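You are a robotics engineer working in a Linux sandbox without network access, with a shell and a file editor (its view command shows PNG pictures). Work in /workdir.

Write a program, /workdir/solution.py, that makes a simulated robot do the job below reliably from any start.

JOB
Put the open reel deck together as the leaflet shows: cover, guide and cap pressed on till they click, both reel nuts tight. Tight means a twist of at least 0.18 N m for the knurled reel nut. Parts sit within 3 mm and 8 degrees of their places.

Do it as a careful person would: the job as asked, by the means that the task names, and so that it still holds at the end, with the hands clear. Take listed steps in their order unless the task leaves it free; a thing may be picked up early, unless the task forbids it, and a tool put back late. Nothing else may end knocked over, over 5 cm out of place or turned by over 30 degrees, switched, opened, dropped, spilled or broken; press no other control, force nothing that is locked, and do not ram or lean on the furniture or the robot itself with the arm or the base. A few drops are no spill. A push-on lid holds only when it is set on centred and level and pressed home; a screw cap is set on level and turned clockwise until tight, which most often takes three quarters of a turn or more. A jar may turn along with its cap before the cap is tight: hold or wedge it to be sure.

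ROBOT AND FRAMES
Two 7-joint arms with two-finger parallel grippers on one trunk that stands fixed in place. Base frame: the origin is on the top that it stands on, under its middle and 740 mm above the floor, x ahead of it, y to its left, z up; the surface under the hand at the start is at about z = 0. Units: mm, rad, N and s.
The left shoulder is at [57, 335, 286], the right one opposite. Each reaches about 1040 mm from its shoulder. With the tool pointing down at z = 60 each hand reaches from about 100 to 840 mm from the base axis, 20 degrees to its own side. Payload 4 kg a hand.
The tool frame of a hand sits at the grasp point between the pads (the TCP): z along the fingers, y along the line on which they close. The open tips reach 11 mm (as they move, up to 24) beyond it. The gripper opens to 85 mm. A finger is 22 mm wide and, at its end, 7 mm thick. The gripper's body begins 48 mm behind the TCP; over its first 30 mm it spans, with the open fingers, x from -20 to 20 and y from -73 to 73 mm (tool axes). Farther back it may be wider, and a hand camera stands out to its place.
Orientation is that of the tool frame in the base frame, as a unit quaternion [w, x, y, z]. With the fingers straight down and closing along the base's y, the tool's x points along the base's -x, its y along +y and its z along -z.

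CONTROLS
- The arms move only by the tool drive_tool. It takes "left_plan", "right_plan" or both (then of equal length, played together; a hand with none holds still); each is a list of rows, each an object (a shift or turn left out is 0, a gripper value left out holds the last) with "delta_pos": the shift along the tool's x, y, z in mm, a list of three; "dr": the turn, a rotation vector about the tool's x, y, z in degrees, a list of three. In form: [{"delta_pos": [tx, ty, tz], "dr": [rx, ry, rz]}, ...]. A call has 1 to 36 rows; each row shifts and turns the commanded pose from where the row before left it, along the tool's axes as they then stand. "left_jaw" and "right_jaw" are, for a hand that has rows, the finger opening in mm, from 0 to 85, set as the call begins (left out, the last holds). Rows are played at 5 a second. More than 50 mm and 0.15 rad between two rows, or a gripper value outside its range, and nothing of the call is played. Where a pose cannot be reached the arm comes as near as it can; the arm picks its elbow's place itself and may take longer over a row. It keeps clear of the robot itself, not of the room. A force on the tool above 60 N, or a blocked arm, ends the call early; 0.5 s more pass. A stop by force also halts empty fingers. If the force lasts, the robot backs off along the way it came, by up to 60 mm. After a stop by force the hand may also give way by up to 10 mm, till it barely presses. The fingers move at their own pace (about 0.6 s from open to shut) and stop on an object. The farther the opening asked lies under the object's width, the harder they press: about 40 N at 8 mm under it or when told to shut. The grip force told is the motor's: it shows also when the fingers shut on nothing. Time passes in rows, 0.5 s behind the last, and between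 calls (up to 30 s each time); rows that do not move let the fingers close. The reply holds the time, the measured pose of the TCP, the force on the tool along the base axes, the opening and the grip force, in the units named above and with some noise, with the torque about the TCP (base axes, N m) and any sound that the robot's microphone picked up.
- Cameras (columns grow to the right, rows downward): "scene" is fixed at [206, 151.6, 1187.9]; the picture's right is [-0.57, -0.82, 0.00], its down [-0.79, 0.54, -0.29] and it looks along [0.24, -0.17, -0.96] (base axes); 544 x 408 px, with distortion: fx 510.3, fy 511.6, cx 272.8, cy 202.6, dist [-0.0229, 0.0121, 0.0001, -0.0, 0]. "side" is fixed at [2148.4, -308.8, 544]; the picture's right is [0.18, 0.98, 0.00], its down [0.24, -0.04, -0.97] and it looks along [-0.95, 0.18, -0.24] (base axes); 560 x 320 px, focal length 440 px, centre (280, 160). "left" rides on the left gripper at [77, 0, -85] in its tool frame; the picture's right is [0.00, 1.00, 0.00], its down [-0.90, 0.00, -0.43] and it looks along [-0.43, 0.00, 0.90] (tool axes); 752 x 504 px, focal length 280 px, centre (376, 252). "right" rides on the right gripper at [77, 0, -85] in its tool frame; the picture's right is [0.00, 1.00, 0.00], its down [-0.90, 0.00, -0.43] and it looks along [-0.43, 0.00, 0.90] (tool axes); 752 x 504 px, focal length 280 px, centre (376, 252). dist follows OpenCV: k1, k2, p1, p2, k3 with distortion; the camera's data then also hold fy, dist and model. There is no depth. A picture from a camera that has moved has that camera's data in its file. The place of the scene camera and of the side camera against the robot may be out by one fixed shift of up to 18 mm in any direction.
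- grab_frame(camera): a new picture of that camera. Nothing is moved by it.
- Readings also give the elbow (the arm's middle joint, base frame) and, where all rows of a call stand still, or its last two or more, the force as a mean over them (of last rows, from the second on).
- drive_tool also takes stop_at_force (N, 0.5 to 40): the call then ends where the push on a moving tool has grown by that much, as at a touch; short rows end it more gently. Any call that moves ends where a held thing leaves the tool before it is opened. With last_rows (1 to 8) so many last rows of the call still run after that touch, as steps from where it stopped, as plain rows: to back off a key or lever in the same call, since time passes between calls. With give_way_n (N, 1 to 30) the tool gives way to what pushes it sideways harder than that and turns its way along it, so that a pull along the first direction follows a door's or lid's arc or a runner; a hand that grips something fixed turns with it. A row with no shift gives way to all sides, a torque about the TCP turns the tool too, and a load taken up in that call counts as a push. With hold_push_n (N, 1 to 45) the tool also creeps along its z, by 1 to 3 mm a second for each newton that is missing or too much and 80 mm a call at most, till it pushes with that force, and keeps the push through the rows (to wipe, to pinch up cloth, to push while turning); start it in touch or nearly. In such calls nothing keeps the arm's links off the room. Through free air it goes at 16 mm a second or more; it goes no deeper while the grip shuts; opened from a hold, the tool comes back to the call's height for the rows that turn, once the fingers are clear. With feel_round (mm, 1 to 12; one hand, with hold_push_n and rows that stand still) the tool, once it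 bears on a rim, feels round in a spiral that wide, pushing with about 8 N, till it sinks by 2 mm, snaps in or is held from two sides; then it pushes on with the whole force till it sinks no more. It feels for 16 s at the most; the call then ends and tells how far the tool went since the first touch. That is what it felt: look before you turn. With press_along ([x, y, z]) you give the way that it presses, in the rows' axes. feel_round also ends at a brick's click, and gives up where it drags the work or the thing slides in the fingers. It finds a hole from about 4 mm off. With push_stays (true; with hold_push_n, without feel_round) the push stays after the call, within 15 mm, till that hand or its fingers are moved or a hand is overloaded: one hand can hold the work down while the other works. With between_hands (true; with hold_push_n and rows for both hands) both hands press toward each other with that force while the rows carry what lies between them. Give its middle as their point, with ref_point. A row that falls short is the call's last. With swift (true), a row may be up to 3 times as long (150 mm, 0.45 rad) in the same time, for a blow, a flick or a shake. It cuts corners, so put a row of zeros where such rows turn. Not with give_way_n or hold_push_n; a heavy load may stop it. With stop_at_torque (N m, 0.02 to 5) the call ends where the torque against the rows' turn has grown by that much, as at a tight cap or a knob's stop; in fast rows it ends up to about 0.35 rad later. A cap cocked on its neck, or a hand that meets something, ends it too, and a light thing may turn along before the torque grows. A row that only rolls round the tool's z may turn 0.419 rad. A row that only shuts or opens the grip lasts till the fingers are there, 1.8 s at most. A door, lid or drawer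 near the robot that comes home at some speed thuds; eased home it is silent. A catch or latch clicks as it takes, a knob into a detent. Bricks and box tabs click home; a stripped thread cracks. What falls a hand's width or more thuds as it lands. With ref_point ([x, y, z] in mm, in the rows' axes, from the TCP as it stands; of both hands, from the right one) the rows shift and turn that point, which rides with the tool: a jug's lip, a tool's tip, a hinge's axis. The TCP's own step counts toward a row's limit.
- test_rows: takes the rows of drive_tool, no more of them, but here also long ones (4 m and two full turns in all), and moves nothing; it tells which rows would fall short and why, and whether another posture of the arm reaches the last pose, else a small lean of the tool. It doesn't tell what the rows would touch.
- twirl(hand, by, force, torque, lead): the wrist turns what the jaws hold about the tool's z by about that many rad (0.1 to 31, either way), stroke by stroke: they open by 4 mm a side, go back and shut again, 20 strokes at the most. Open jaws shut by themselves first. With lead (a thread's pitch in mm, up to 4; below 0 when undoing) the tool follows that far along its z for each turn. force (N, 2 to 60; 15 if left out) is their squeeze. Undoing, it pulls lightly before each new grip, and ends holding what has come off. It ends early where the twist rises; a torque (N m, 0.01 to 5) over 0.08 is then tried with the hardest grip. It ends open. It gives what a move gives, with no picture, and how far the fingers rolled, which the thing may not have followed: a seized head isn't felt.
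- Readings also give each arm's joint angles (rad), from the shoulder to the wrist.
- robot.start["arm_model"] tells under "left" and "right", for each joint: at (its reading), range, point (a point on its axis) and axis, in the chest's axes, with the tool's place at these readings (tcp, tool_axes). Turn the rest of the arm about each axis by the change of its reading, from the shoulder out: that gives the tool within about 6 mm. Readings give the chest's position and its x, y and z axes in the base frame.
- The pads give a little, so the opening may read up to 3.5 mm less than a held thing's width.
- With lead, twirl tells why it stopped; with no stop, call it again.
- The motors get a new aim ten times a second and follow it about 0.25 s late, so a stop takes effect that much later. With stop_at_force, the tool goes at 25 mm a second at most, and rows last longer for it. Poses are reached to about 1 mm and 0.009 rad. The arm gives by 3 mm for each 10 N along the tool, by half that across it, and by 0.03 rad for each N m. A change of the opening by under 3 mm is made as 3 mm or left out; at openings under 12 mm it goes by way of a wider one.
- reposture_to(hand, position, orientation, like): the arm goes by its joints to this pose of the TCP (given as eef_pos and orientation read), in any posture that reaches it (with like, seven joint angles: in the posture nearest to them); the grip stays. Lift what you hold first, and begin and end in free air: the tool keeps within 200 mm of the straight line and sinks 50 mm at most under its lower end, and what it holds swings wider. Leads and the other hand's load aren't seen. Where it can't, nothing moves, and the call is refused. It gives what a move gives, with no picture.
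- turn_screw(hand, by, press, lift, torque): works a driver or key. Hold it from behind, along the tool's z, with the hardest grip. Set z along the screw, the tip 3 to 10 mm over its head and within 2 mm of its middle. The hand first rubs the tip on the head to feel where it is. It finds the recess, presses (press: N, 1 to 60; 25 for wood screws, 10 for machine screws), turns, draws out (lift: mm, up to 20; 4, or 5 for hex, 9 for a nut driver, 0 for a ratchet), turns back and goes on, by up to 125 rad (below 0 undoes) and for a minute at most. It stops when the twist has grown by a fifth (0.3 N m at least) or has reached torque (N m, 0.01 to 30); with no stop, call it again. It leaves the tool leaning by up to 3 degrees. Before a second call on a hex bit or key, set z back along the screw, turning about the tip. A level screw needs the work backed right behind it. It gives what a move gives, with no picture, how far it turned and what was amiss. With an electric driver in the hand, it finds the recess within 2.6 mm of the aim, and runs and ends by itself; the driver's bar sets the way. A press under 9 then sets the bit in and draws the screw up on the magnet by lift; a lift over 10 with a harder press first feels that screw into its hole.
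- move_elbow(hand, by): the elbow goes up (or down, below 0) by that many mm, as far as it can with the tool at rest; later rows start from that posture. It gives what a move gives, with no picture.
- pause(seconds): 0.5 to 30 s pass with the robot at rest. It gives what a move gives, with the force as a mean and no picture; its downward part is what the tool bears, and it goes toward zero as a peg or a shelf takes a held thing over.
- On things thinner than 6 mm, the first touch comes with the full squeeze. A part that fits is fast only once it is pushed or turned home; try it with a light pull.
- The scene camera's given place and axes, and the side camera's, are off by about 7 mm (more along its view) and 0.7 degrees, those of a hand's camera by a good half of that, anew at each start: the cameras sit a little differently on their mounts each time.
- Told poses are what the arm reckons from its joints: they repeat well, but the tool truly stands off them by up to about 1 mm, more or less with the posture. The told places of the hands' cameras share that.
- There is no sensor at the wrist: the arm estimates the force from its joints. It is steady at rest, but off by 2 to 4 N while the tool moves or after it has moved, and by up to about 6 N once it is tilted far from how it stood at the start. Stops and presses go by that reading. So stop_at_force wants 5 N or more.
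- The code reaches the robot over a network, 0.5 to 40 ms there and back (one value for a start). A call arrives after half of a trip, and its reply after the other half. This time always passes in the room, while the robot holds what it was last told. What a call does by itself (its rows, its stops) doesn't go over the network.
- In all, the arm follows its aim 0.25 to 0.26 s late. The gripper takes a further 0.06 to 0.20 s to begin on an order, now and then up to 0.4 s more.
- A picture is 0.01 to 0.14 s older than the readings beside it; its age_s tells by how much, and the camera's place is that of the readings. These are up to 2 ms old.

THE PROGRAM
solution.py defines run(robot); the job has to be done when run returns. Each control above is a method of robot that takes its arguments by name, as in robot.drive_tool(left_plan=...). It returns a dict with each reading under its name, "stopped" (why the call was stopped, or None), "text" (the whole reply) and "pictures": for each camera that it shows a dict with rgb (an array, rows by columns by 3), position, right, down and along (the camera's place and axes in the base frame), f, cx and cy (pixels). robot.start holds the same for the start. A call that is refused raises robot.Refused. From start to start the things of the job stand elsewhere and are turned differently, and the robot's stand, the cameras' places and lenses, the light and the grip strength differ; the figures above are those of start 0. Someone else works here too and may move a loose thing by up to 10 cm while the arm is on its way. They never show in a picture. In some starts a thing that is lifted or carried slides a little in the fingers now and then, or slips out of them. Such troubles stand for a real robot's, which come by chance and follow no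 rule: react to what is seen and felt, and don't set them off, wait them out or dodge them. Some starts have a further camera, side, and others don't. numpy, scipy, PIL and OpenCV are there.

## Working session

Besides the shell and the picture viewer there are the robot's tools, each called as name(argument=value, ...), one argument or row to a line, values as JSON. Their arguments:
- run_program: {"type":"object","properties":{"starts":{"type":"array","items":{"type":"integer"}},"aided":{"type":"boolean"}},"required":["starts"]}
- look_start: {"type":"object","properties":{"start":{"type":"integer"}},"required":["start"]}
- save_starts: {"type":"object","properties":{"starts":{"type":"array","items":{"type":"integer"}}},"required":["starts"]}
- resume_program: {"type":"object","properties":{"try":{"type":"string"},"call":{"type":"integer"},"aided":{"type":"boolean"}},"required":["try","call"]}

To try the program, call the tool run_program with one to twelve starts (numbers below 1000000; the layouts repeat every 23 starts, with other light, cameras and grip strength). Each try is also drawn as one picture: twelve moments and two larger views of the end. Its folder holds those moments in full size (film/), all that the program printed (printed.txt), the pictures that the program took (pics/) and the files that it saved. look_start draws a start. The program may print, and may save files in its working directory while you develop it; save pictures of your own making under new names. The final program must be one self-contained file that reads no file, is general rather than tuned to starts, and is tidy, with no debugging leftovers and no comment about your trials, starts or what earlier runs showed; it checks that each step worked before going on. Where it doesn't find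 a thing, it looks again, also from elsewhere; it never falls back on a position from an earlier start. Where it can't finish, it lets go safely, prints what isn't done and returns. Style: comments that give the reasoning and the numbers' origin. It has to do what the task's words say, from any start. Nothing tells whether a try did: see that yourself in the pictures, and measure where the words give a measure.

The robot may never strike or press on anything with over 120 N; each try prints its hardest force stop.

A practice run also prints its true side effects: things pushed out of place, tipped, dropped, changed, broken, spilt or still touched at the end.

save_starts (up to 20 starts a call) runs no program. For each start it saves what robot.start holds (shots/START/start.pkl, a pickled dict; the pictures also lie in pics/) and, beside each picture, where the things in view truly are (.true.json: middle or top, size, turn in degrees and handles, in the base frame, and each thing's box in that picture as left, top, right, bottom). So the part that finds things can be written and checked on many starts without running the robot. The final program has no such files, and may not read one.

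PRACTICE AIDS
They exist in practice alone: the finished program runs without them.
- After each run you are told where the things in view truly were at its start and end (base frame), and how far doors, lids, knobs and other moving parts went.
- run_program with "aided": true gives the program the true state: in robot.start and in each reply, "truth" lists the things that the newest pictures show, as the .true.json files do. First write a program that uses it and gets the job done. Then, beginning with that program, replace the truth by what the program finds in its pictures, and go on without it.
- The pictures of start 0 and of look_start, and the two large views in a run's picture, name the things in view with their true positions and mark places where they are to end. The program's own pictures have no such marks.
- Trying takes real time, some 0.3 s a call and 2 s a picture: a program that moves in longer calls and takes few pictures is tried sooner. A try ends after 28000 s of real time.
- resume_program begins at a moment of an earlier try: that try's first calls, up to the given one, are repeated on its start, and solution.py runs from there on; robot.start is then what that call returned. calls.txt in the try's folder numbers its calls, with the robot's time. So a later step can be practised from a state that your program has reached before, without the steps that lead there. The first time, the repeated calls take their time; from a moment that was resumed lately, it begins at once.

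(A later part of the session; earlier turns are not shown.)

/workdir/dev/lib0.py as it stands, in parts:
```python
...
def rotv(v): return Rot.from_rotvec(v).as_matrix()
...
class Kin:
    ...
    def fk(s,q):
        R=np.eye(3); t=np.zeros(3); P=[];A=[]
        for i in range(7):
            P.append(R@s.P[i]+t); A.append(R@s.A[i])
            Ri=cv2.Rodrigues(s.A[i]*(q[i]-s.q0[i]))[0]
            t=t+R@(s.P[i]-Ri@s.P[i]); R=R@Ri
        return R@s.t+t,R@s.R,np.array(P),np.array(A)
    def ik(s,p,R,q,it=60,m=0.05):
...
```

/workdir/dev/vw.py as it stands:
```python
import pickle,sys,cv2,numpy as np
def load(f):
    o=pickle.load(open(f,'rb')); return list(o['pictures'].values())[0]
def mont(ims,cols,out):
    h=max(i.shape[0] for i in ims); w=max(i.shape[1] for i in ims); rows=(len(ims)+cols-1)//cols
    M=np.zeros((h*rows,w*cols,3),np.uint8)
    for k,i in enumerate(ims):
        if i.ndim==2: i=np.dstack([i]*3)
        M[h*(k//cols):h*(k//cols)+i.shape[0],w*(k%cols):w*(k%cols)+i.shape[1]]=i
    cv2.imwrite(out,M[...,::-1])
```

View /workdir/v/a.png

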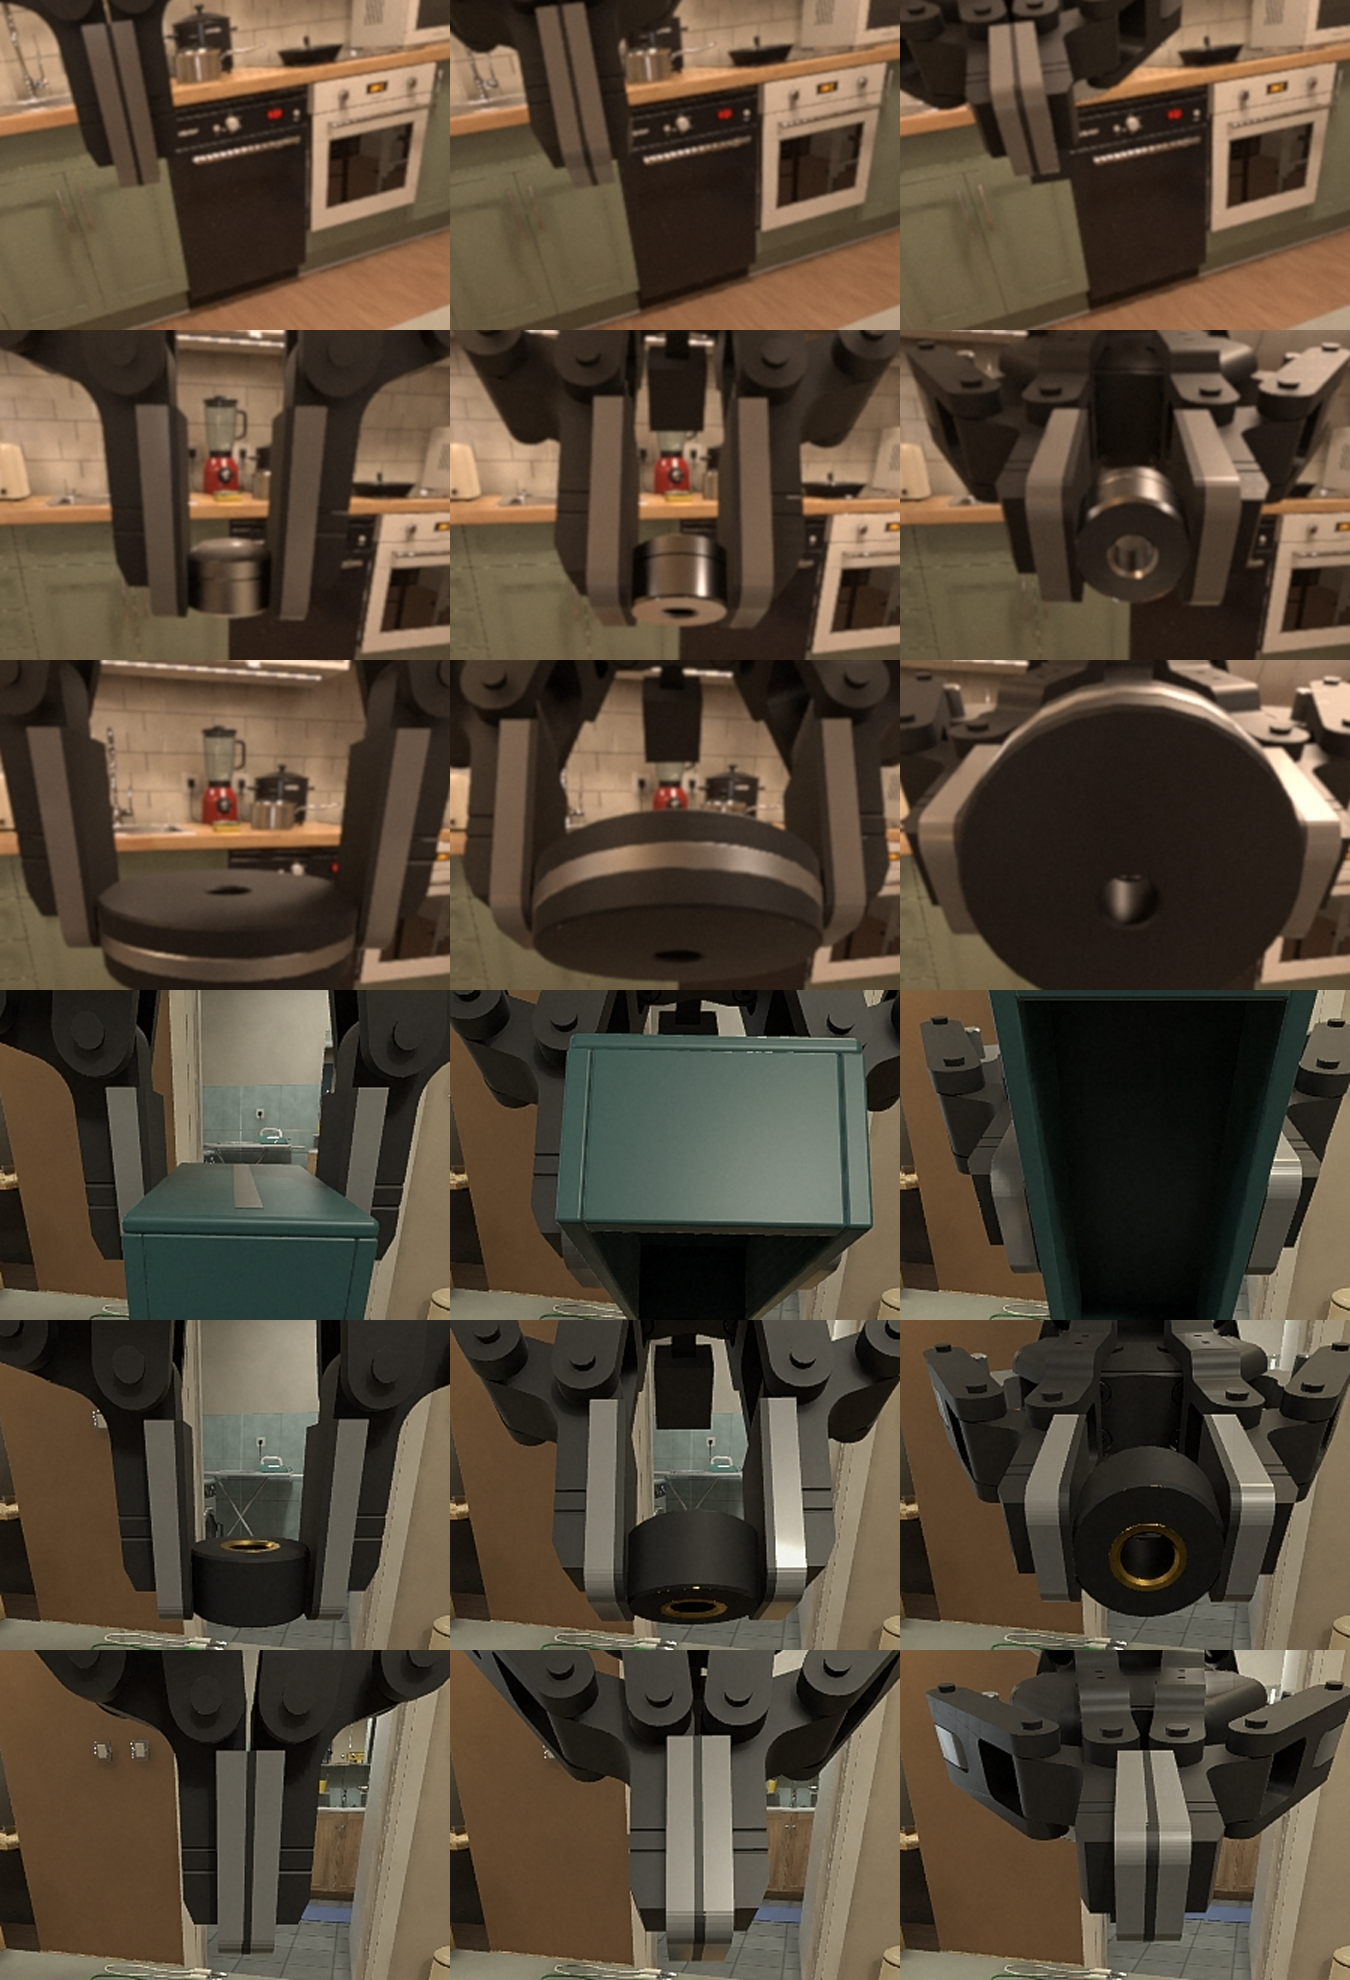

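```bash
cd /workdir && python3 -c "
import sys; sys.path.insert(0,'dev')
from vw import *
r='runs/006_start11/'
ims=[]
for n in ['guide','cap','platter','cover','roller','nut']:
    for v in ['pre','grip','held']:
        ims.append(np.rot90(load(r+n+'_'+v+'.pkl')['rgb'],2)[60:400,126:626])
mont(ims,3,'v/a.png')
"; sed -n 1,25p runs/006_start11/printed.txt | cut -c1-200
```

```text
right repose [ 400 -300  300] err [ 0.1  0.  -0.2] [0.122, 0.099, 0.038, 1.778, 0.0, 1.264, -0.08] 7.6 None
left repose [457.5 108.3 230. ] err [  5.3 -49.4 -24.9] [-0.843, 1.431, -1.342, 2.3, 0.195, -0.199, 1.477] 21.4 stopped (left hand): the arm was blocked (forearm on something outside); the commanded p
right go [ 253. -403.  200.] err [-0.6  0.5 -0.2] [ 0.09 -0.13 -0.1 ] q [-0.098, -0.105, 0.244, 2.344, 0.031, 0.902, -0.037]
right go [ 253. -403.   74.] err [ 1.6 -0.5 11. ] [ 0.11 -0.02  0.01] q [-2.559, -0.836, -1.504, 2.532, -1.051, 1.025, 1.466]
right go [ 253. -403.   24.] err [ 2.7 -0.9 57. ] [ 0.11 -0.02  0.01] q [-2.573, -0.873, -1.497, 2.534, -1.075, 1.052, 1.497]
    right p [ 256.  -404.    80.9] F [-0.6, -1.2, 0.9] T [0.17, 0.0, -0.03] w 0.0 g 26.0 t 32.0 | None | ["right joints allow a turn about the tool's z of: [4.712, -2.094]", 'the left forearm leant on
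right go [ 253. -403.  200.] err [-0.3  0.1  0.4] [-0.09  0.13  0.01] q [-2.253, -0.754, -1.04, 2.314, -0.656, 1.326, 1.178]
right go [520. -60. 300.] err [ 0.3 -0.9 -1.2] [-0.34  0.33  0.26] q [-2.11, -1.108, -1.241, 1.096, -1.258, 2.054, -0.829]
right go [520.   0. 300.] err [0.6 0.7 0.3] [ 0.14 -0.21  0.16] q [-2.077, -1.028, -1.47, 0.946, -1.168, 1.953, -1.063]
STOP stopped in row 3 (left hand): the arm was blocked (forearm on something outside); the commanded pose is now the measured one
left go [517.5   4.3 230. ] err [-37.3  43.9 -10.8] [-8.71 -9.38  6.97] q [-0.805, 1.466, -1.361, 2.3, 0.209, -0.3, 1.471]
right go [520.   0. 300.] err [-0.4 -0.6  0.6] [-0.02 -0.18  0.02] q [-2.449, -0.853, -2.103, 1.047, -1.21, 1.936, -0.993]
right go [520.   0. 300.] err [ 0.4 -0.3 -0.4] [ 0.06  0.28 -0.22] q [-2.791, -0.958, -2.553, 1.124, -1.407, 2.051, -0.883]
right go [520.   0. 300.] err [-0.5  0.5  0.7] [ 0.1  -0.06 -0.1 ] q [-2.136, -0.812, -2.033, 0.949, -0.717, 1.707, -1.225]
STOP stopped in row 2 (left hand): the arm was blocked (forearm on something outside); the commanded pose is now the measured one
left go [457.5 108.3 230. ] err [ 20.8 -54.4  -5.4] [-7.74 -8.16  6.82] q [-0.824, 1.482, -1.368, 2.321, 0.222, -0.323, 1.475]
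right go [ 253. -403.  200.] err [-0.3  0.4 -0.9] [0.   0.   0.01] q [-1.974, 0.332, -1.869, 2.314, 0.389, 0.963, -0.503]
right go [ 253. -403.   44.] err [ 1.2  0.  38.7] [ 0.03 -0.47 -0.21] q [-1.3, 0.866, -1.504, 2.529, 1.15, 0.979, -1.429]
right go [ 253.  -403.    24.5] err [ 2.5 -0.6 51.8] [ 0.03 -0.47 -0.21] q [-1.279, 0.913, -1.504, 2.532, 1.192, 1.011, -1.477]
right go [ 253. -403.  200.] err [ 0.4  0.1 -0.1] [0.02 0.11 0.26] q [-1.585, 0.782, -1.998, 2.313, 0.73, 1.304, -1.154]
right go [ 289. -426.  200.] err [ 0.1 -0.9  0.1] [ 0.06 -0.22  0.2 ] q [-1.375, 1.052, -2.039, 2.213, 0.885, 1.59, -0.449]
right go [ 289. -426.   73.] err [-0.8  1.1 -0.2] [ 0.14 -0.08 -0.27] q [-1.262, 1.26, -1.719, 2.431, 1.255, 1.431, -0.642]
right go [ 289. -426.   23.] err [ 0.2 -0.2  0. ] [0.08 0.14 0.2 ] q [-1.23, 1.361, -1.56, 2.473, 1.449, 1.398, -0.71]
    right p [ 289.4 -425.9   24.3] F [-1.8, 1.4, 4.7] T [-0.05, -0.08, -0.1] w 18.9 g 38.7 t 60.6 | None | ["right joints allow a turn about the tool's z of: [2.443, -3.84]", 'hardest press of base, t
right go [ 289. -426.  200.] err [ 0.4 -1.  -1.5] [-0.14  0.08  0.09] q [-1.379, 1.052, -2.037, 2.22, 0.89, 1.583, -0.449]
```

View /workdir/v/a.png

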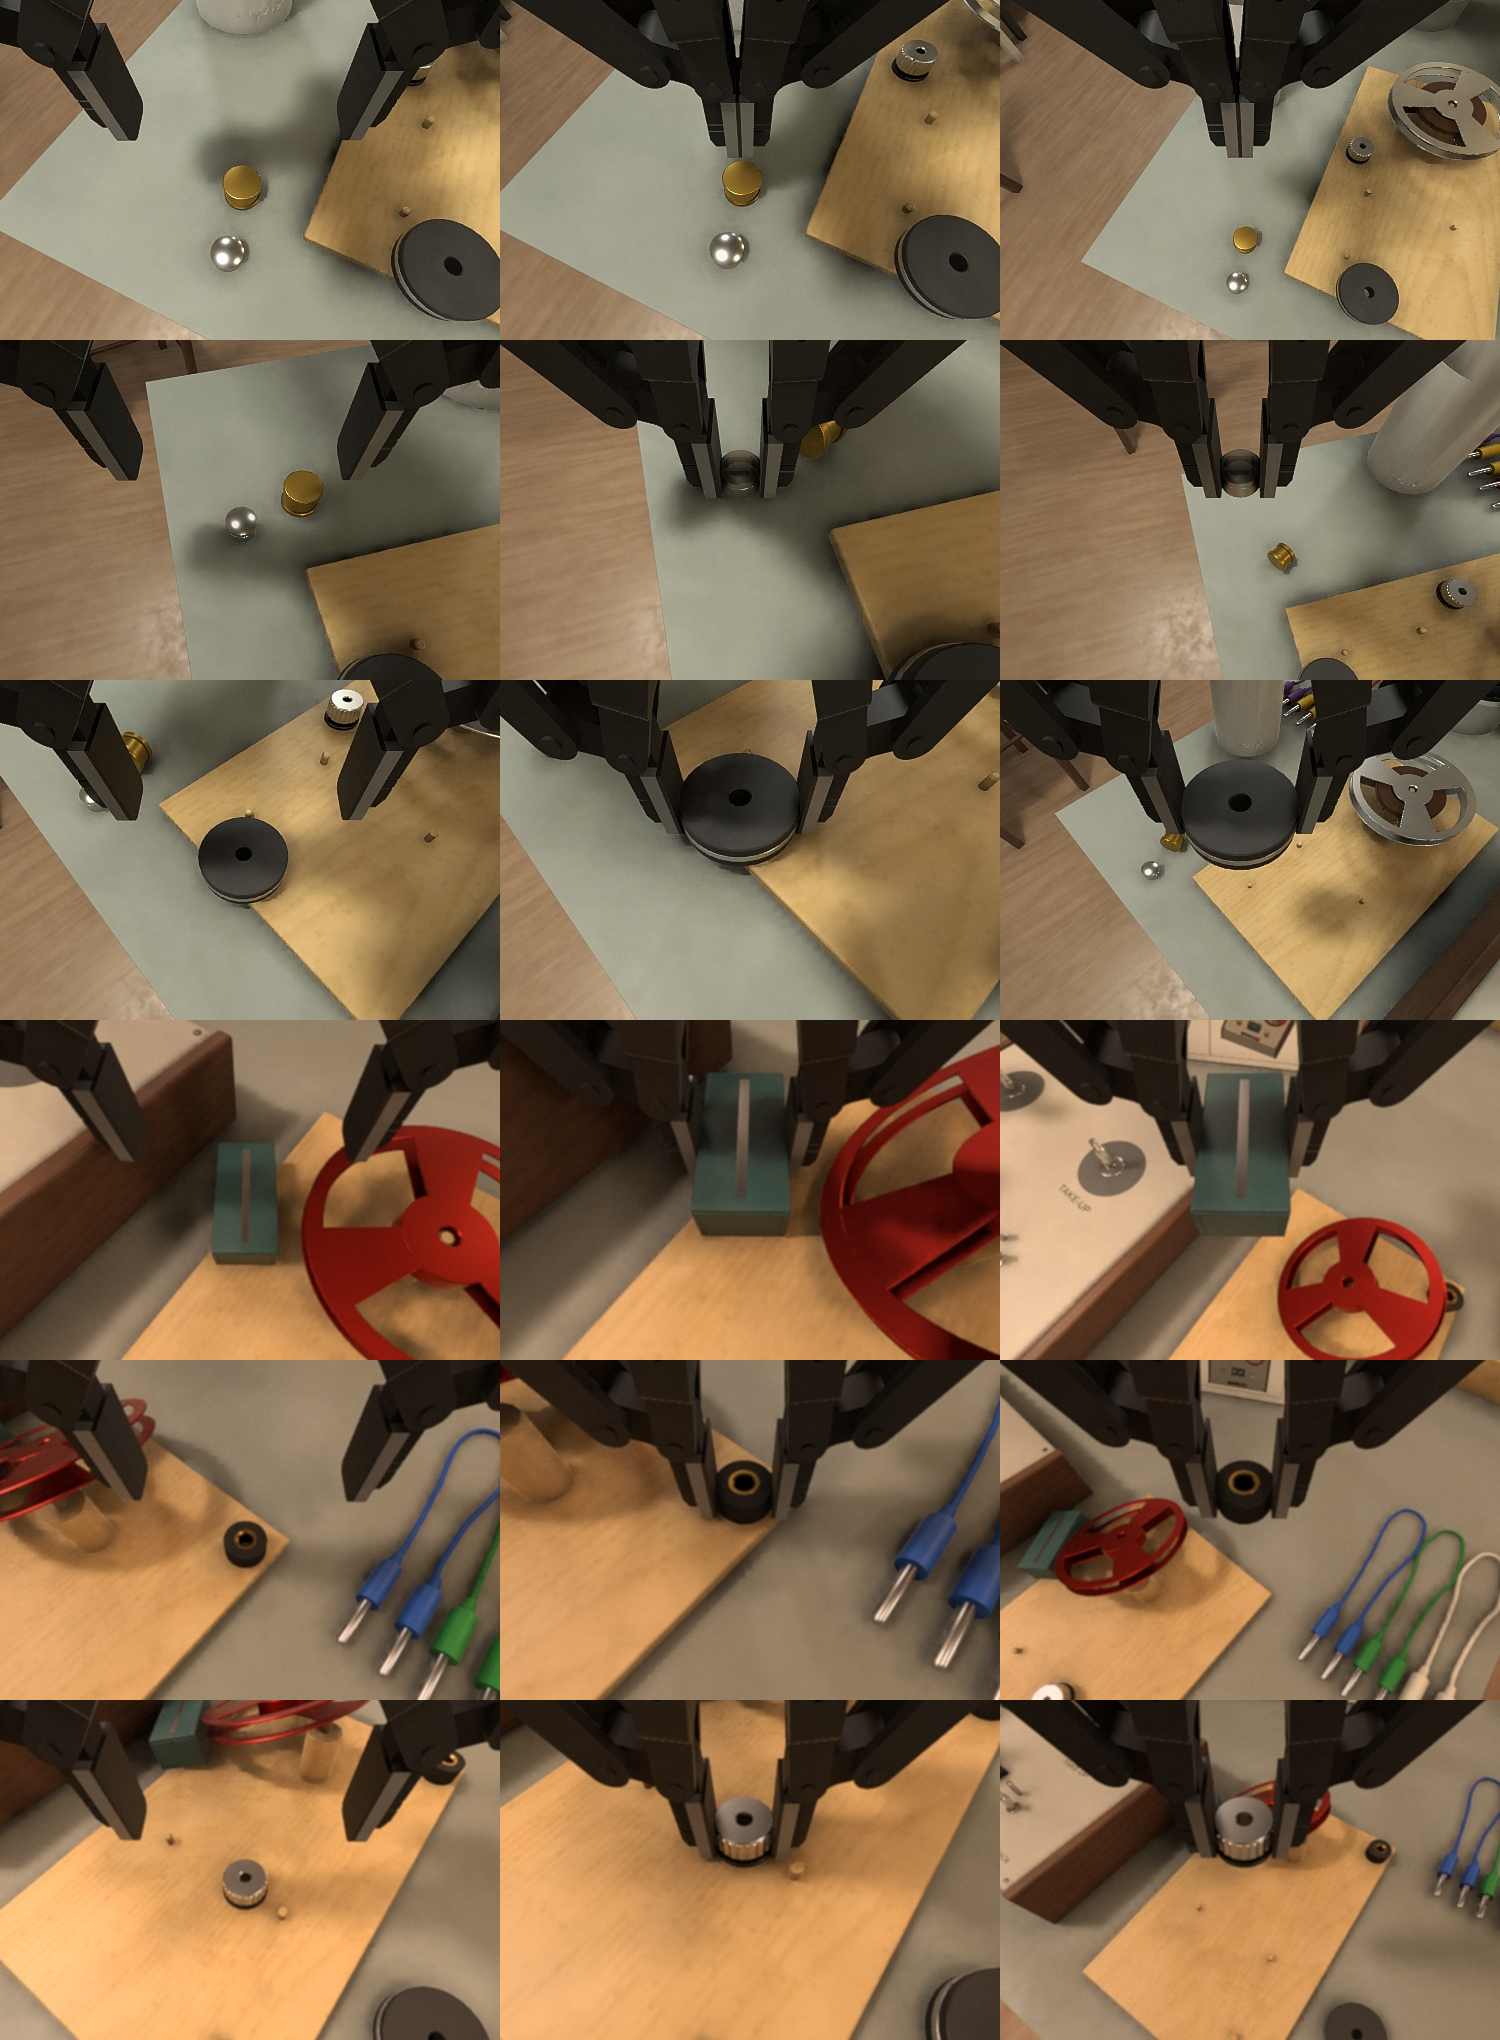

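View /workdir/runs/006_start11/film.png

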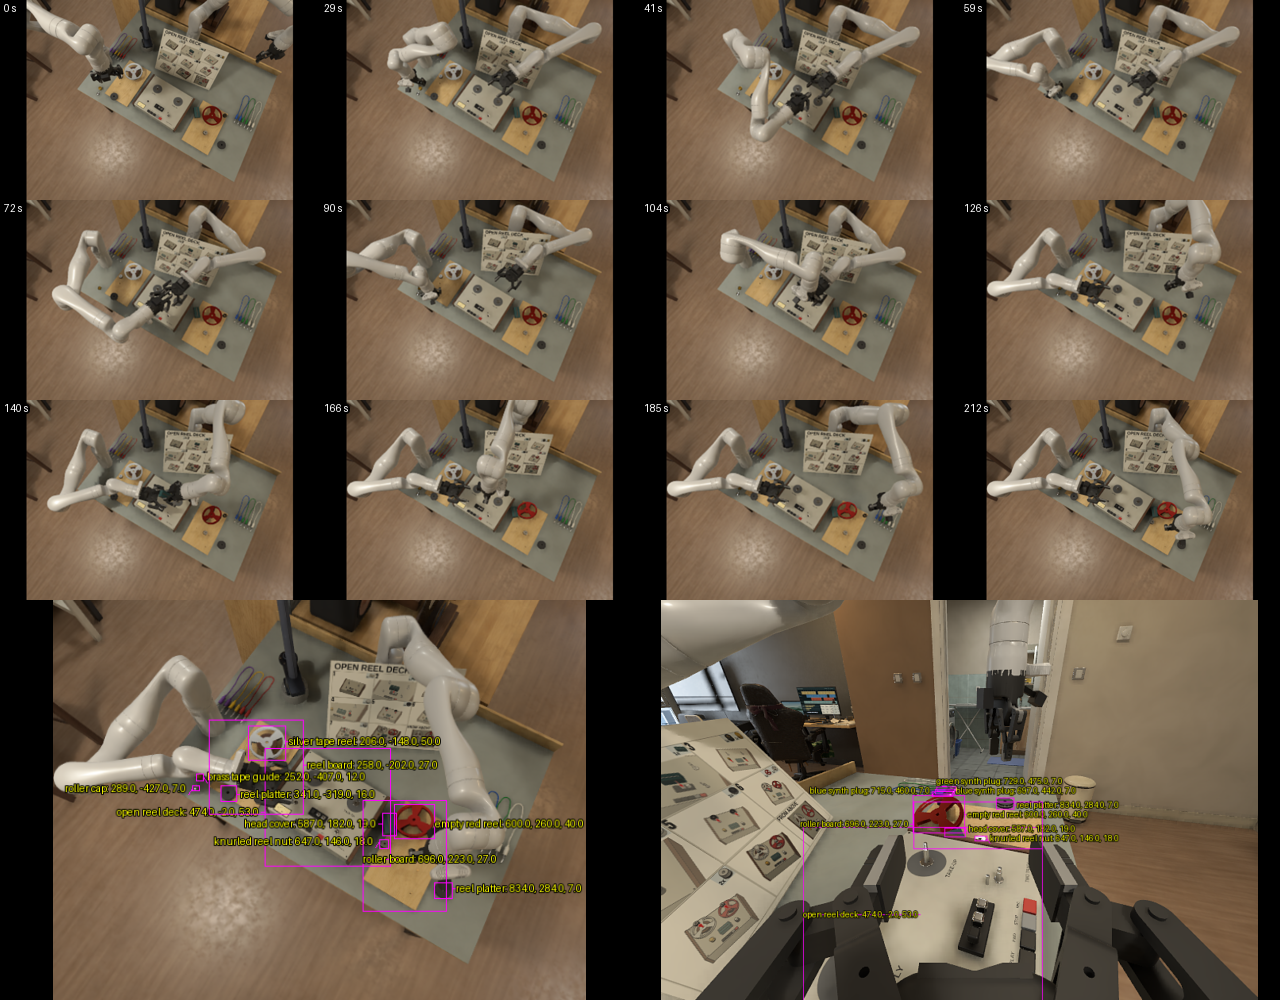

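```bash
cd /workdir && cat > dev/t2.py <<'EOF'
exec(open('dev/lib0.py').read())
import re,ast
np.set_printoptions(precision=2,suppress=True,linewidth=200)
def swivel(K,q):
    p,R,P,A=K.fk(q); S,E,W=P[1],P[3],P[5]; a=(W-S)/np.linalg.norm(W-S); up=np.array([0,0,1.])-a*a[2]; up/=np.linalg.norm(up); e=E-S
    return np.degrees(np.arctan2(e@np.cross(a,up),e@up))
for run,s in (('004_start2',2),('006_start11',11)):
    st=pickle.load(open(f'shots/{s}/start.pkl','rb')); K={h:Kin(st,h) for h in ('left','right')}; last={h:np.array(st[h+'_joint angles']) for h in K}
    for l in open(f'runs/{run}/printed.txt'):
        m=re.match(r'(left|right) (go|repose).*?(\[[-\d., ]+,[-\d., ]+\])',l)
        if not m: continue
        h=m[1]; q=np.array(ast.literal_eval(m[3])); k=K[h]
        if m[2]=='go':
            p0,R0,_,_=k.fk(last[h]); p1,R1,_,_=k.fk(q); rv=Rot.from_matrix(R0.T@R1).as_rotvec(); qq=last[h]
            for t in np.linspace(0,1,21)[1:]: qq,e=k.ik(p0+t*(p1-p0),R0@rotv(rv*t),qq,it=10,m=0)
            if np.abs(q-last[h]).max()>0.25: print(h,q,'sw %.0f -> %.0f  minnorm %.0f'%(swivel(k,last[h]),swivel(k,q),swivel(k,qq)),qq)
        else: print(h,'repose',q)
        last[h]=q
EOF
python3 dev/t2.py | head -90
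```

```text
left repose [ 0.5   0.34 -0.05  1.15  0.01  1.65  0.17]
left [ 0.46  0.09 -0.06  1.85  0.04  1.37  0.18] sw -2 -> -1  minnorm -0 [ 0.47  0.09 -0.05  1.85  0.04  1.37  0.18]
left [ 0.62 -0.13 -0.26  2.07 -0.05  1.36 -0.13] sw -1 -> 3  minnorm 3 [ 0.63 -0.13 -0.25  2.07 -0.05  1.36 -0.14]
left [ 0.28 -0.    0.21  1.97  0.1   1.31  0.62] sw 3 -> -0  minnorm -0 [ 0.29 -0.    0.23  1.97  0.1   1.31  0.62]
left [ 0.75  0.11 -0.14  2.08 -0.01  1.12 -0.16] sw 2 -> -1  minnorm -1 [ 0.76  0.11 -0.12  2.08 -0.01  1.12 -0.16]
left [0.56 0.29 0.04 2.03 0.02 0.98 0.18] sw -1 -> 0  minnorm -1 [ 0.52  0.3  -0.01  2.03  0.04  0.98  0.16]
left [ 0.54  0.33  0.01  1.22 -0.01  1.59  0.28] sw 0 -> -0  minnorm 0 [ 0.55  0.33  0.03  1.22 -0.01  1.59  0.29]
left [ 0.55  0.27 -0.08  1.96 -0.13  0.49  0.28] sw -0 -> -2  minnorm -2 [ 0.56  0.27 -0.07  1.96 -0.14  0.49  0.29]
left [ 0.86  0.56  0.03  1.7  -0.01  0.88 -0.02] sw -2 -> 0  minnorm -1 [ 0.84  0.56  0.    1.7   0.    0.88 -0.04]
left [ 0.51  0.6   0.02  1.62 -0.02  0.92  0.32] sw 0 -> 0  minnorm 0 [ 0.52  0.6   0.03  1.62 -0.03  0.92  0.33]
left [ 0.57  0.8   0.03  1.21 -0.02  1.14  0.27] sw 0 -> 0  minnorm 0 [ 0.57  0.8   0.03  1.21 -0.02  1.14  0.27]
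right repose [ 0.12  0.1   0.04  1.78  0.    1.26 -0.08]
left repose [-0.84  1.43 -1.34  2.3   0.2  -0.2   1.48]
right [-0.1  -0.1   0.24  2.34  0.03  0.9  -0.04] sw -0 -> 2  minnorm 2 [-0.09 -0.11  0.25  2.34  0.03  0.9  -0.04]
right [-2.56 -0.84 -1.5   2.53 -1.05  1.02  1.47] sw 2 -> -58  minnorm -3 [-0.2   0.26  0.21  2.53 -0.17  0.33  0.2 ]
right [-2.25 -0.75 -1.04  2.31 -0.66  1.33  1.18] sw -60 -> -63  minnorm -64 [-2.26 -0.76 -1.04  2.31 -0.66  1.33  1.19]
right [-2.11 -1.11 -1.24  1.1  -1.26  2.05 -0.83] sw -63 -> -94  minnorm -93 [-2.11 -1.1  -1.25  1.1  -1.25  2.04 -0.83]
right [-2.45 -0.85 -2.1   1.05 -1.21  1.94 -0.99] sw -82 -> -47  minnorm -58 [-2.4  -0.93 -1.89  1.04 -1.36  2.04 -0.96]
right [-2.79 -0.96 -2.55  1.12 -1.41  2.05 -0.88] sw -47 -> -28  minnorm -28 [-2.8  -0.96 -2.56  1.12 -1.4   2.04 -0.88]
right [-2.14 -0.81 -2.03  0.95 -0.72  1.71 -1.23] sw -28 -> -50  minnorm -49 [-2.14 -0.81 -2.05  0.95 -0.7   1.7  -1.23]
right [-1.97  0.33 -1.87  2.31  0.39  0.96 -0.5 ] sw -50 -> 25  minnorm 28 [-1.92  0.38 -1.87  2.31  0.44  0.99 -0.58]
right [-1.3   0.87 -1.5   2.53  1.15  0.98 -1.43] sw 25 -> 57  minnorm 22 [-1.09  0.43 -0.93  2.53  0.81  0.48 -0.9 ]
right [-1.58  0.78 -2.    2.31  0.73  1.3  -1.15] sw 60 -> 63  minnorm 63 [-1.58  0.79 -2.    2.31  0.73  1.31 -1.16]
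right [-1.38  1.05 -2.04  2.21  0.89  1.59 -0.45] sw 63 -> 84  minnorm 84 [-1.37  1.05 -2.04  2.21  0.89  1.59 -0.45]
right [-1.26  1.26 -1.72  2.43  1.25  1.43 -0.64] sw 84 -> 83  minnorm 83 [-1.26  1.25 -1.71  2.43  1.25  1.42 -0.64]
right [-1.38  1.05 -2.04  2.22  0.89  1.58 -0.45] sw 82 -> 84  minnorm 83 [-1.38  1.04 -2.03  2.22  0.89  1.57 -0.44]
right [ 0.07  0.76 -1.06  1.1   0.64  1.61 -2.  ] sw 84 -> 44  minnorm 44 [ 0.07  0.75 -1.05  1.1   0.63  1.6  -2.  ]
left [-0.63  1.69 -1.39  2.28  0.29 -0.62  1.47] sw -79 -> -89  minnorm -89 [-0.63  1.69 -1.39  2.28  0.28 -0.62  1.48]
right [-0.15  0.98 -1.28  1.04  0.34  1.45 -1.86] sw 44 -> 61  minnorm 60 [-0.14  0.97 -1.26  1.05  0.32  1.45 -1.85]
right [-0.33  1.33 -1.48  1.11  0.11  1.35 -1.68] sw 61 -> 79  minnorm 79 [-0.33  1.33 -1.47  1.11  0.1   1.35 -1.68]
right [ 0.25  0.82 -1.01  0.94  0.67  1.67 -2.04] sw 79 -> 45  minnorm 46 [ 0.25  0.82 -1.01  0.94  0.67  1.67 -2.05]
left [-1.01  1.71 -1.33  2.47  0.35 -0.44  1.48] sw -89 -> -88  minnorm -88 [-1.01  1.7  -1.33  2.47  0.35 -0.44  1.48]
right [-1.39  1.04 -2.03  2.23  0.89  1.56 -0.44] sw 45 -> 83  minnorm 81 [-1.4   1.02 -2.02  2.23  0.88  1.54 -0.41]
right [-1.24  1.29 -1.6   2.46  1.36  1.38 -0.68] sw 83 -> 81  minnorm 81 [-1.24  1.3  -1.6   2.46  1.36  1.38 -0.68]
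right [-1.4   1.02 -2.02  2.22  0.88  1.55 -0.42] sw 80 -> 81  minnorm 82 [-1.4   1.03 -2.02  2.22  0.88  1.55 -0.43]
right [-1.04  0.76 -1.74  2.13  0.78  1.28 -1.  ] sw 81 -> 57  minnorm 57 [-1.04  0.76 -1.74  2.13  0.78  1.28 -0.99]
right [-0.83  0.9  -1.38  2.33  1.15  1.01 -1.26] sw 57 -> 55  minnorm 55 [-0.83  0.9  -1.37  2.33  1.15  1.01 -1.26]
right [-1.05  0.74 -1.73  2.13  0.77  1.26 -0.98] sw 53 -> 55  minnorm 56 [-1.05  0.74 -1.73  2.13  0.78  1.27 -0.98]
right [ 0.07  0.74 -1.03  1.1   0.61  1.59 -1.99] sw 55 -> 43  minnorm 43 [ 0.07  0.74 -1.03  1.1   0.61  1.59 -1.99]
left [-0.63  1.69 -1.39  2.28  0.28 -0.62  1.48] sw -88 -> -89  minnorm -89 [-0.63  1.69 -1.39  2.28  0.29 -0.62  1.47]
right [-0.13  0.98 -1.25  1.02  0.33  1.47 -1.85] sw 44 -> 60  minnorm 60 [-0.13  0.98 -1.25  1.02  0.33  1.47 -1.85]
right [-0.33  1.31 -1.45  1.12  0.08  1.34 -1.66] sw 60 -> 78  minnorm 78 [-0.33  1.32 -1.45  1.12  0.08  1.34 -1.66]
right [ 0.24  0.81 -0.99  0.94  0.65  1.65 -2.04] sw 78 -> 45  minnorm 44 [ 0.25  0.81 -0.99  0.94  0.65  1.65 -2.03]
left [-1.01  1.7  -1.34  2.47  0.35 -0.43  1.48] sw -89 -> -88  minnorm -88 [-1.01  1.71 -1.34  2.47  0.34 -0.43  1.49]
right [-1.05  0.73 -1.72  2.13  0.76  1.25 -0.97] sw 45 -> 54  minnorm 54 [-1.05  0.73 -1.72  2.13  0.76  1.25 -0.97]
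right [-0.76  0.92 -1.24  2.35  1.25  0.92 -1.33] sw 54 -> 51  minnorm 51 [-0.76  0.91 -1.24  2.35  1.25  0.92 -1.33]
right [-1.05  0.71 -1.7   2.15  0.76  1.22 -0.96] sw 51 -> 53  minnorm 53 [-1.05  0.71 -1.7   2.15  0.77  1.22 -0.96]
left [-0.07  0.48 -0.41  1.19  0.19  1.5  -0.31] sw -88 -> -14  minnorm -16 [-0.11  0.5  -0.48  1.19  0.22  1.51 -0.33]
right repose [-1.02  1.74 -1.36  2.47  0.25 -0.43  1.59]
left [ 0.03  0.69 -0.41  1.26  0.27  1.24 -0.26] sw -14 -> -17  minnorm -17 [ 0.02  0.7  -0.42  1.26  0.28  1.24 -0.27]
left [ 0.04  0.83 -0.37  1.41  0.33  0.97 -0.31] sw -17 -> -17  minnorm -16 [ 0.05  0.83 -0.36  1.41  0.32  0.97 -0.31]
left [ 0.02  0.7  -0.42  1.26  0.28  1.24 -0.27] sw -16 -> -17  minnorm -17 [ 0.03  0.69 -0.41  1.26  0.27  1.24 -0.26]
left [ 0.45  0.55 -0.14  1.14  0.07  1.45 -1.63] sw -17 -> -6  minnorm -6 [ 0.44  0.55 -0.16  1.14  0.09  1.45 -1.64]
right [-0.64  1.74 -1.43  2.28  0.22 -0.6   1.58] sw 91 -> 93  minnorm 92 [-0.64  1.74 -1.43  2.28  0.22 -0.6   1.58]
left [ 0.14  0.72 -0.37  1.05 -0.37  1.48 -1.44] sw -6 -> -16  minnorm -15 [ 0.15  0.72 -0.34  1.05 -0.39  1.48 -1.43]
left [-0.12  0.97 -0.55  1.12 -0.72  1.52 -1.16] sw -16 -> -27  minnorm -28 [-0.12  0.97 -0.56  1.12 -0.71  1.52 -1.17]
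left [ 0.56  0.65 -0.13  0.97  0.08  1.52 -1.71] sw -27 -> -6  minnorm -7 [ 0.55  0.65 -0.15  0.97  0.09  1.53 -1.72]
right [-1.01  1.74 -1.37  2.48  0.25 -0.44  1.58] sw 93 -> 91  minnorm 91 [-1.01  1.74 -1.37  2.48  0.25 -0.44  1.59]
left [ 0.03  0.69 -0.4   1.27  0.27  1.23 -0.27] sw -6 -> -16  minnorm -16 [ 0.04  0.69 -0.39  1.27  0.26  1.23 -0.27]
left [ 0.05  0.87 -0.36  1.44  0.35  0.9  -0.34] sw -16 -> -17  minnorm -16 [ 0.05  0.87 -0.35  1.44  0.34  0.89 -0.33]
left [ 0.04  0.69 -0.4   1.26  0.27  1.24 -0.26] sw -16 -> -16  minnorm -17 [ 0.03  0.7  -0.42  1.26  0.28  1.24 -0.27]
left [-0.23  0.82 -0.36  1.01  0.27  1.36 -0.01] sw -16 -> -17  minnorm -17 [-0.22  0.82 -0.36  1.01  0.27  1.36 -0.  ]
left [-0.24  0.94 -0.36  1.18  0.32  1.09 -0.04] sw -17 -> -18  minnorm -17 [-0.23  0.93 -0.34  1.18  0.31  1.08 -0.03]
left [-0.23  0.82 -0.36  1.02  0.27  1.35  0.01] sw -17 -> -17  minnorm -18 [-0.24  0.82 -0.38  1.02  0.28  1.35 -0.  ]
left [ 0.45  0.56 -0.15  1.12  0.08  1.47 -1.63] sw -17 -> -6  minnorm -6 [ 0.45  0.56 -0.15  1.12  0.08  1.47 -1.63]
right [-0.64  1.74 -1.43  2.28  0.22 -0.61  1.58] sw 91 -> 93  minnorm 92 [-0.64  1.74 -1.43  2.28  0.22 -0.61  1.57]
left [ 0.12  0.72 -0.38  1.07 -0.37  1.46 -1.42] sw -7 -> -17  minnorm -16 [ 0.13  0.71 -0.36  1.07 -0.39  1.46 -1.41]
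left [-0.12  0.98 -0.56  1.11 -0.7   1.53 -1.17] sw -17 -> -28  minnorm -28 [-0.12  0.98 -0.57  1.11 -0.7   1.52 -1.18]
left [ 0.56  0.65 -0.14  0.96  0.09  1.53 -1.72] sw -28 -> -7  minnorm -7 [ 0.55  0.65 -0.16  0.96  0.1   1.53 -1.73]
right [-1.01  1.74 -1.37  2.47  0.24 -0.43  1.59] sw 93 -> 91  minnorm 91 [-1.01  1.74 -1.37  2.47  0.24 -0.43  1.59]
left [-0.23  0.82 -0.38  1.01  0.28  1.36 -0.  ] sw -7 -> -18  minnorm -17 [-0.22  0.82 -0.36  1.01  0.26  1.36  0.01]
left [-0.23  0.97 -0.33  1.2   0.31  1.02 -0.05] sw -18 -> -16  minnorm -17 [-0.24  0.97 -0.34  1.2   0.33  1.02 -0.06]
left [-0.23  0.82 -0.37  1.01  0.28  1.36 -0.01] sw -16 -> -18  minnorm -17 [-0.22  0.82 -0.36  1.01  0.27  1.35 -0.  ]
left [ 0.12  1.1  -0.33  0.39  0.3   1.66 -0.06] sw -18 -> -21  minnorm -21 [ 0.12  1.1  -0.35  0.39  0.31  1.66 -0.06]
left [ 0.08  1.16 -0.36  0.66  0.33  1.36 -0.12] sw -21 -> -21  minnorm -19 [ 0.09  1.16 -0.33  0.66  0.31  1.36 -0.11]
left [ 0.13  1.11 -0.33  0.36  0.3   1.68 -0.06] sw -20 -> -21  minnorm -22 [ 0.12  1.12 -0.35  0.36  0.32  1.68 -0.06]
left [ 0.23  0.74 -0.28  0.96  0.2   1.46 -0.96] sw -21 -> -13  minnorm -12 [ 0.24  0.74 -0.25  0.96  0.17  1.46 -0.95]
left [ 0.55  0.65 -0.16  0.96  0.1   1.54 -1.73] sw -13 -> -7  minnorm -8 [ 0.54  0.65 -0.18  0.96  0.11  1.54 -1.74]
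right [-0.64  1.74 -1.43  2.28  0.21 -0.61  1.57] sw 91 -> 92  minnorm 93 [-0.64  1.74 -1.43  2.28  0.21 -0.61  1.57]
left [ 0.14  0.72 -0.37  1.06 -0.37  1.47 -1.42] sw -7 -> -16  minnorm -17 [ 0.13  0.72 -0.38  1.06 -0.37  1.47 -1.42]
left [-0.13  0.98 -0.59  1.13 -0.69  1.51 -1.18] sw -16 -> -29  minnorm -28 [-0.12  0.97 -0.56  1.13 -0.71  1.52 -1.16]
left [ 0.55  0.65 -0.16  0.97  0.1   1.52 -1.73] sw -29 -> -7  minnorm -8 [ 0.54  0.65 -0.18  0.97  0.11  1.52 -1.73]
right [-1.02  1.74 -1.36  2.48  0.26 -0.43  1.58] sw 92 -> 90  minnorm 91 [-1.02  1.74 -1.36  2.48  0.25 -0.43  1.59]
left [ 0.12  1.12 -0.4   0.36  0.36  1.69 -0.07] sw -7 -> -24  minnorm -22 [ 0.13  1.11 -0.35  0.36  0.31  1.69 -0.06]
left [ 0.07  1.19 -0.37  0.7   0.36  1.3  -0.14] sw -24 -> -22  minnorm -23 [ 0.07  1.19 -0.39  0.7   0.38  1.3  -0.15]
left [ 0.12  1.11 -0.36  0.39  0.32  1.67 -0.07] sw -22 -> -22  minnorm -23 [ 0.12  1.11 -0.38  0.39  0.34  1.67 -0.08]
```

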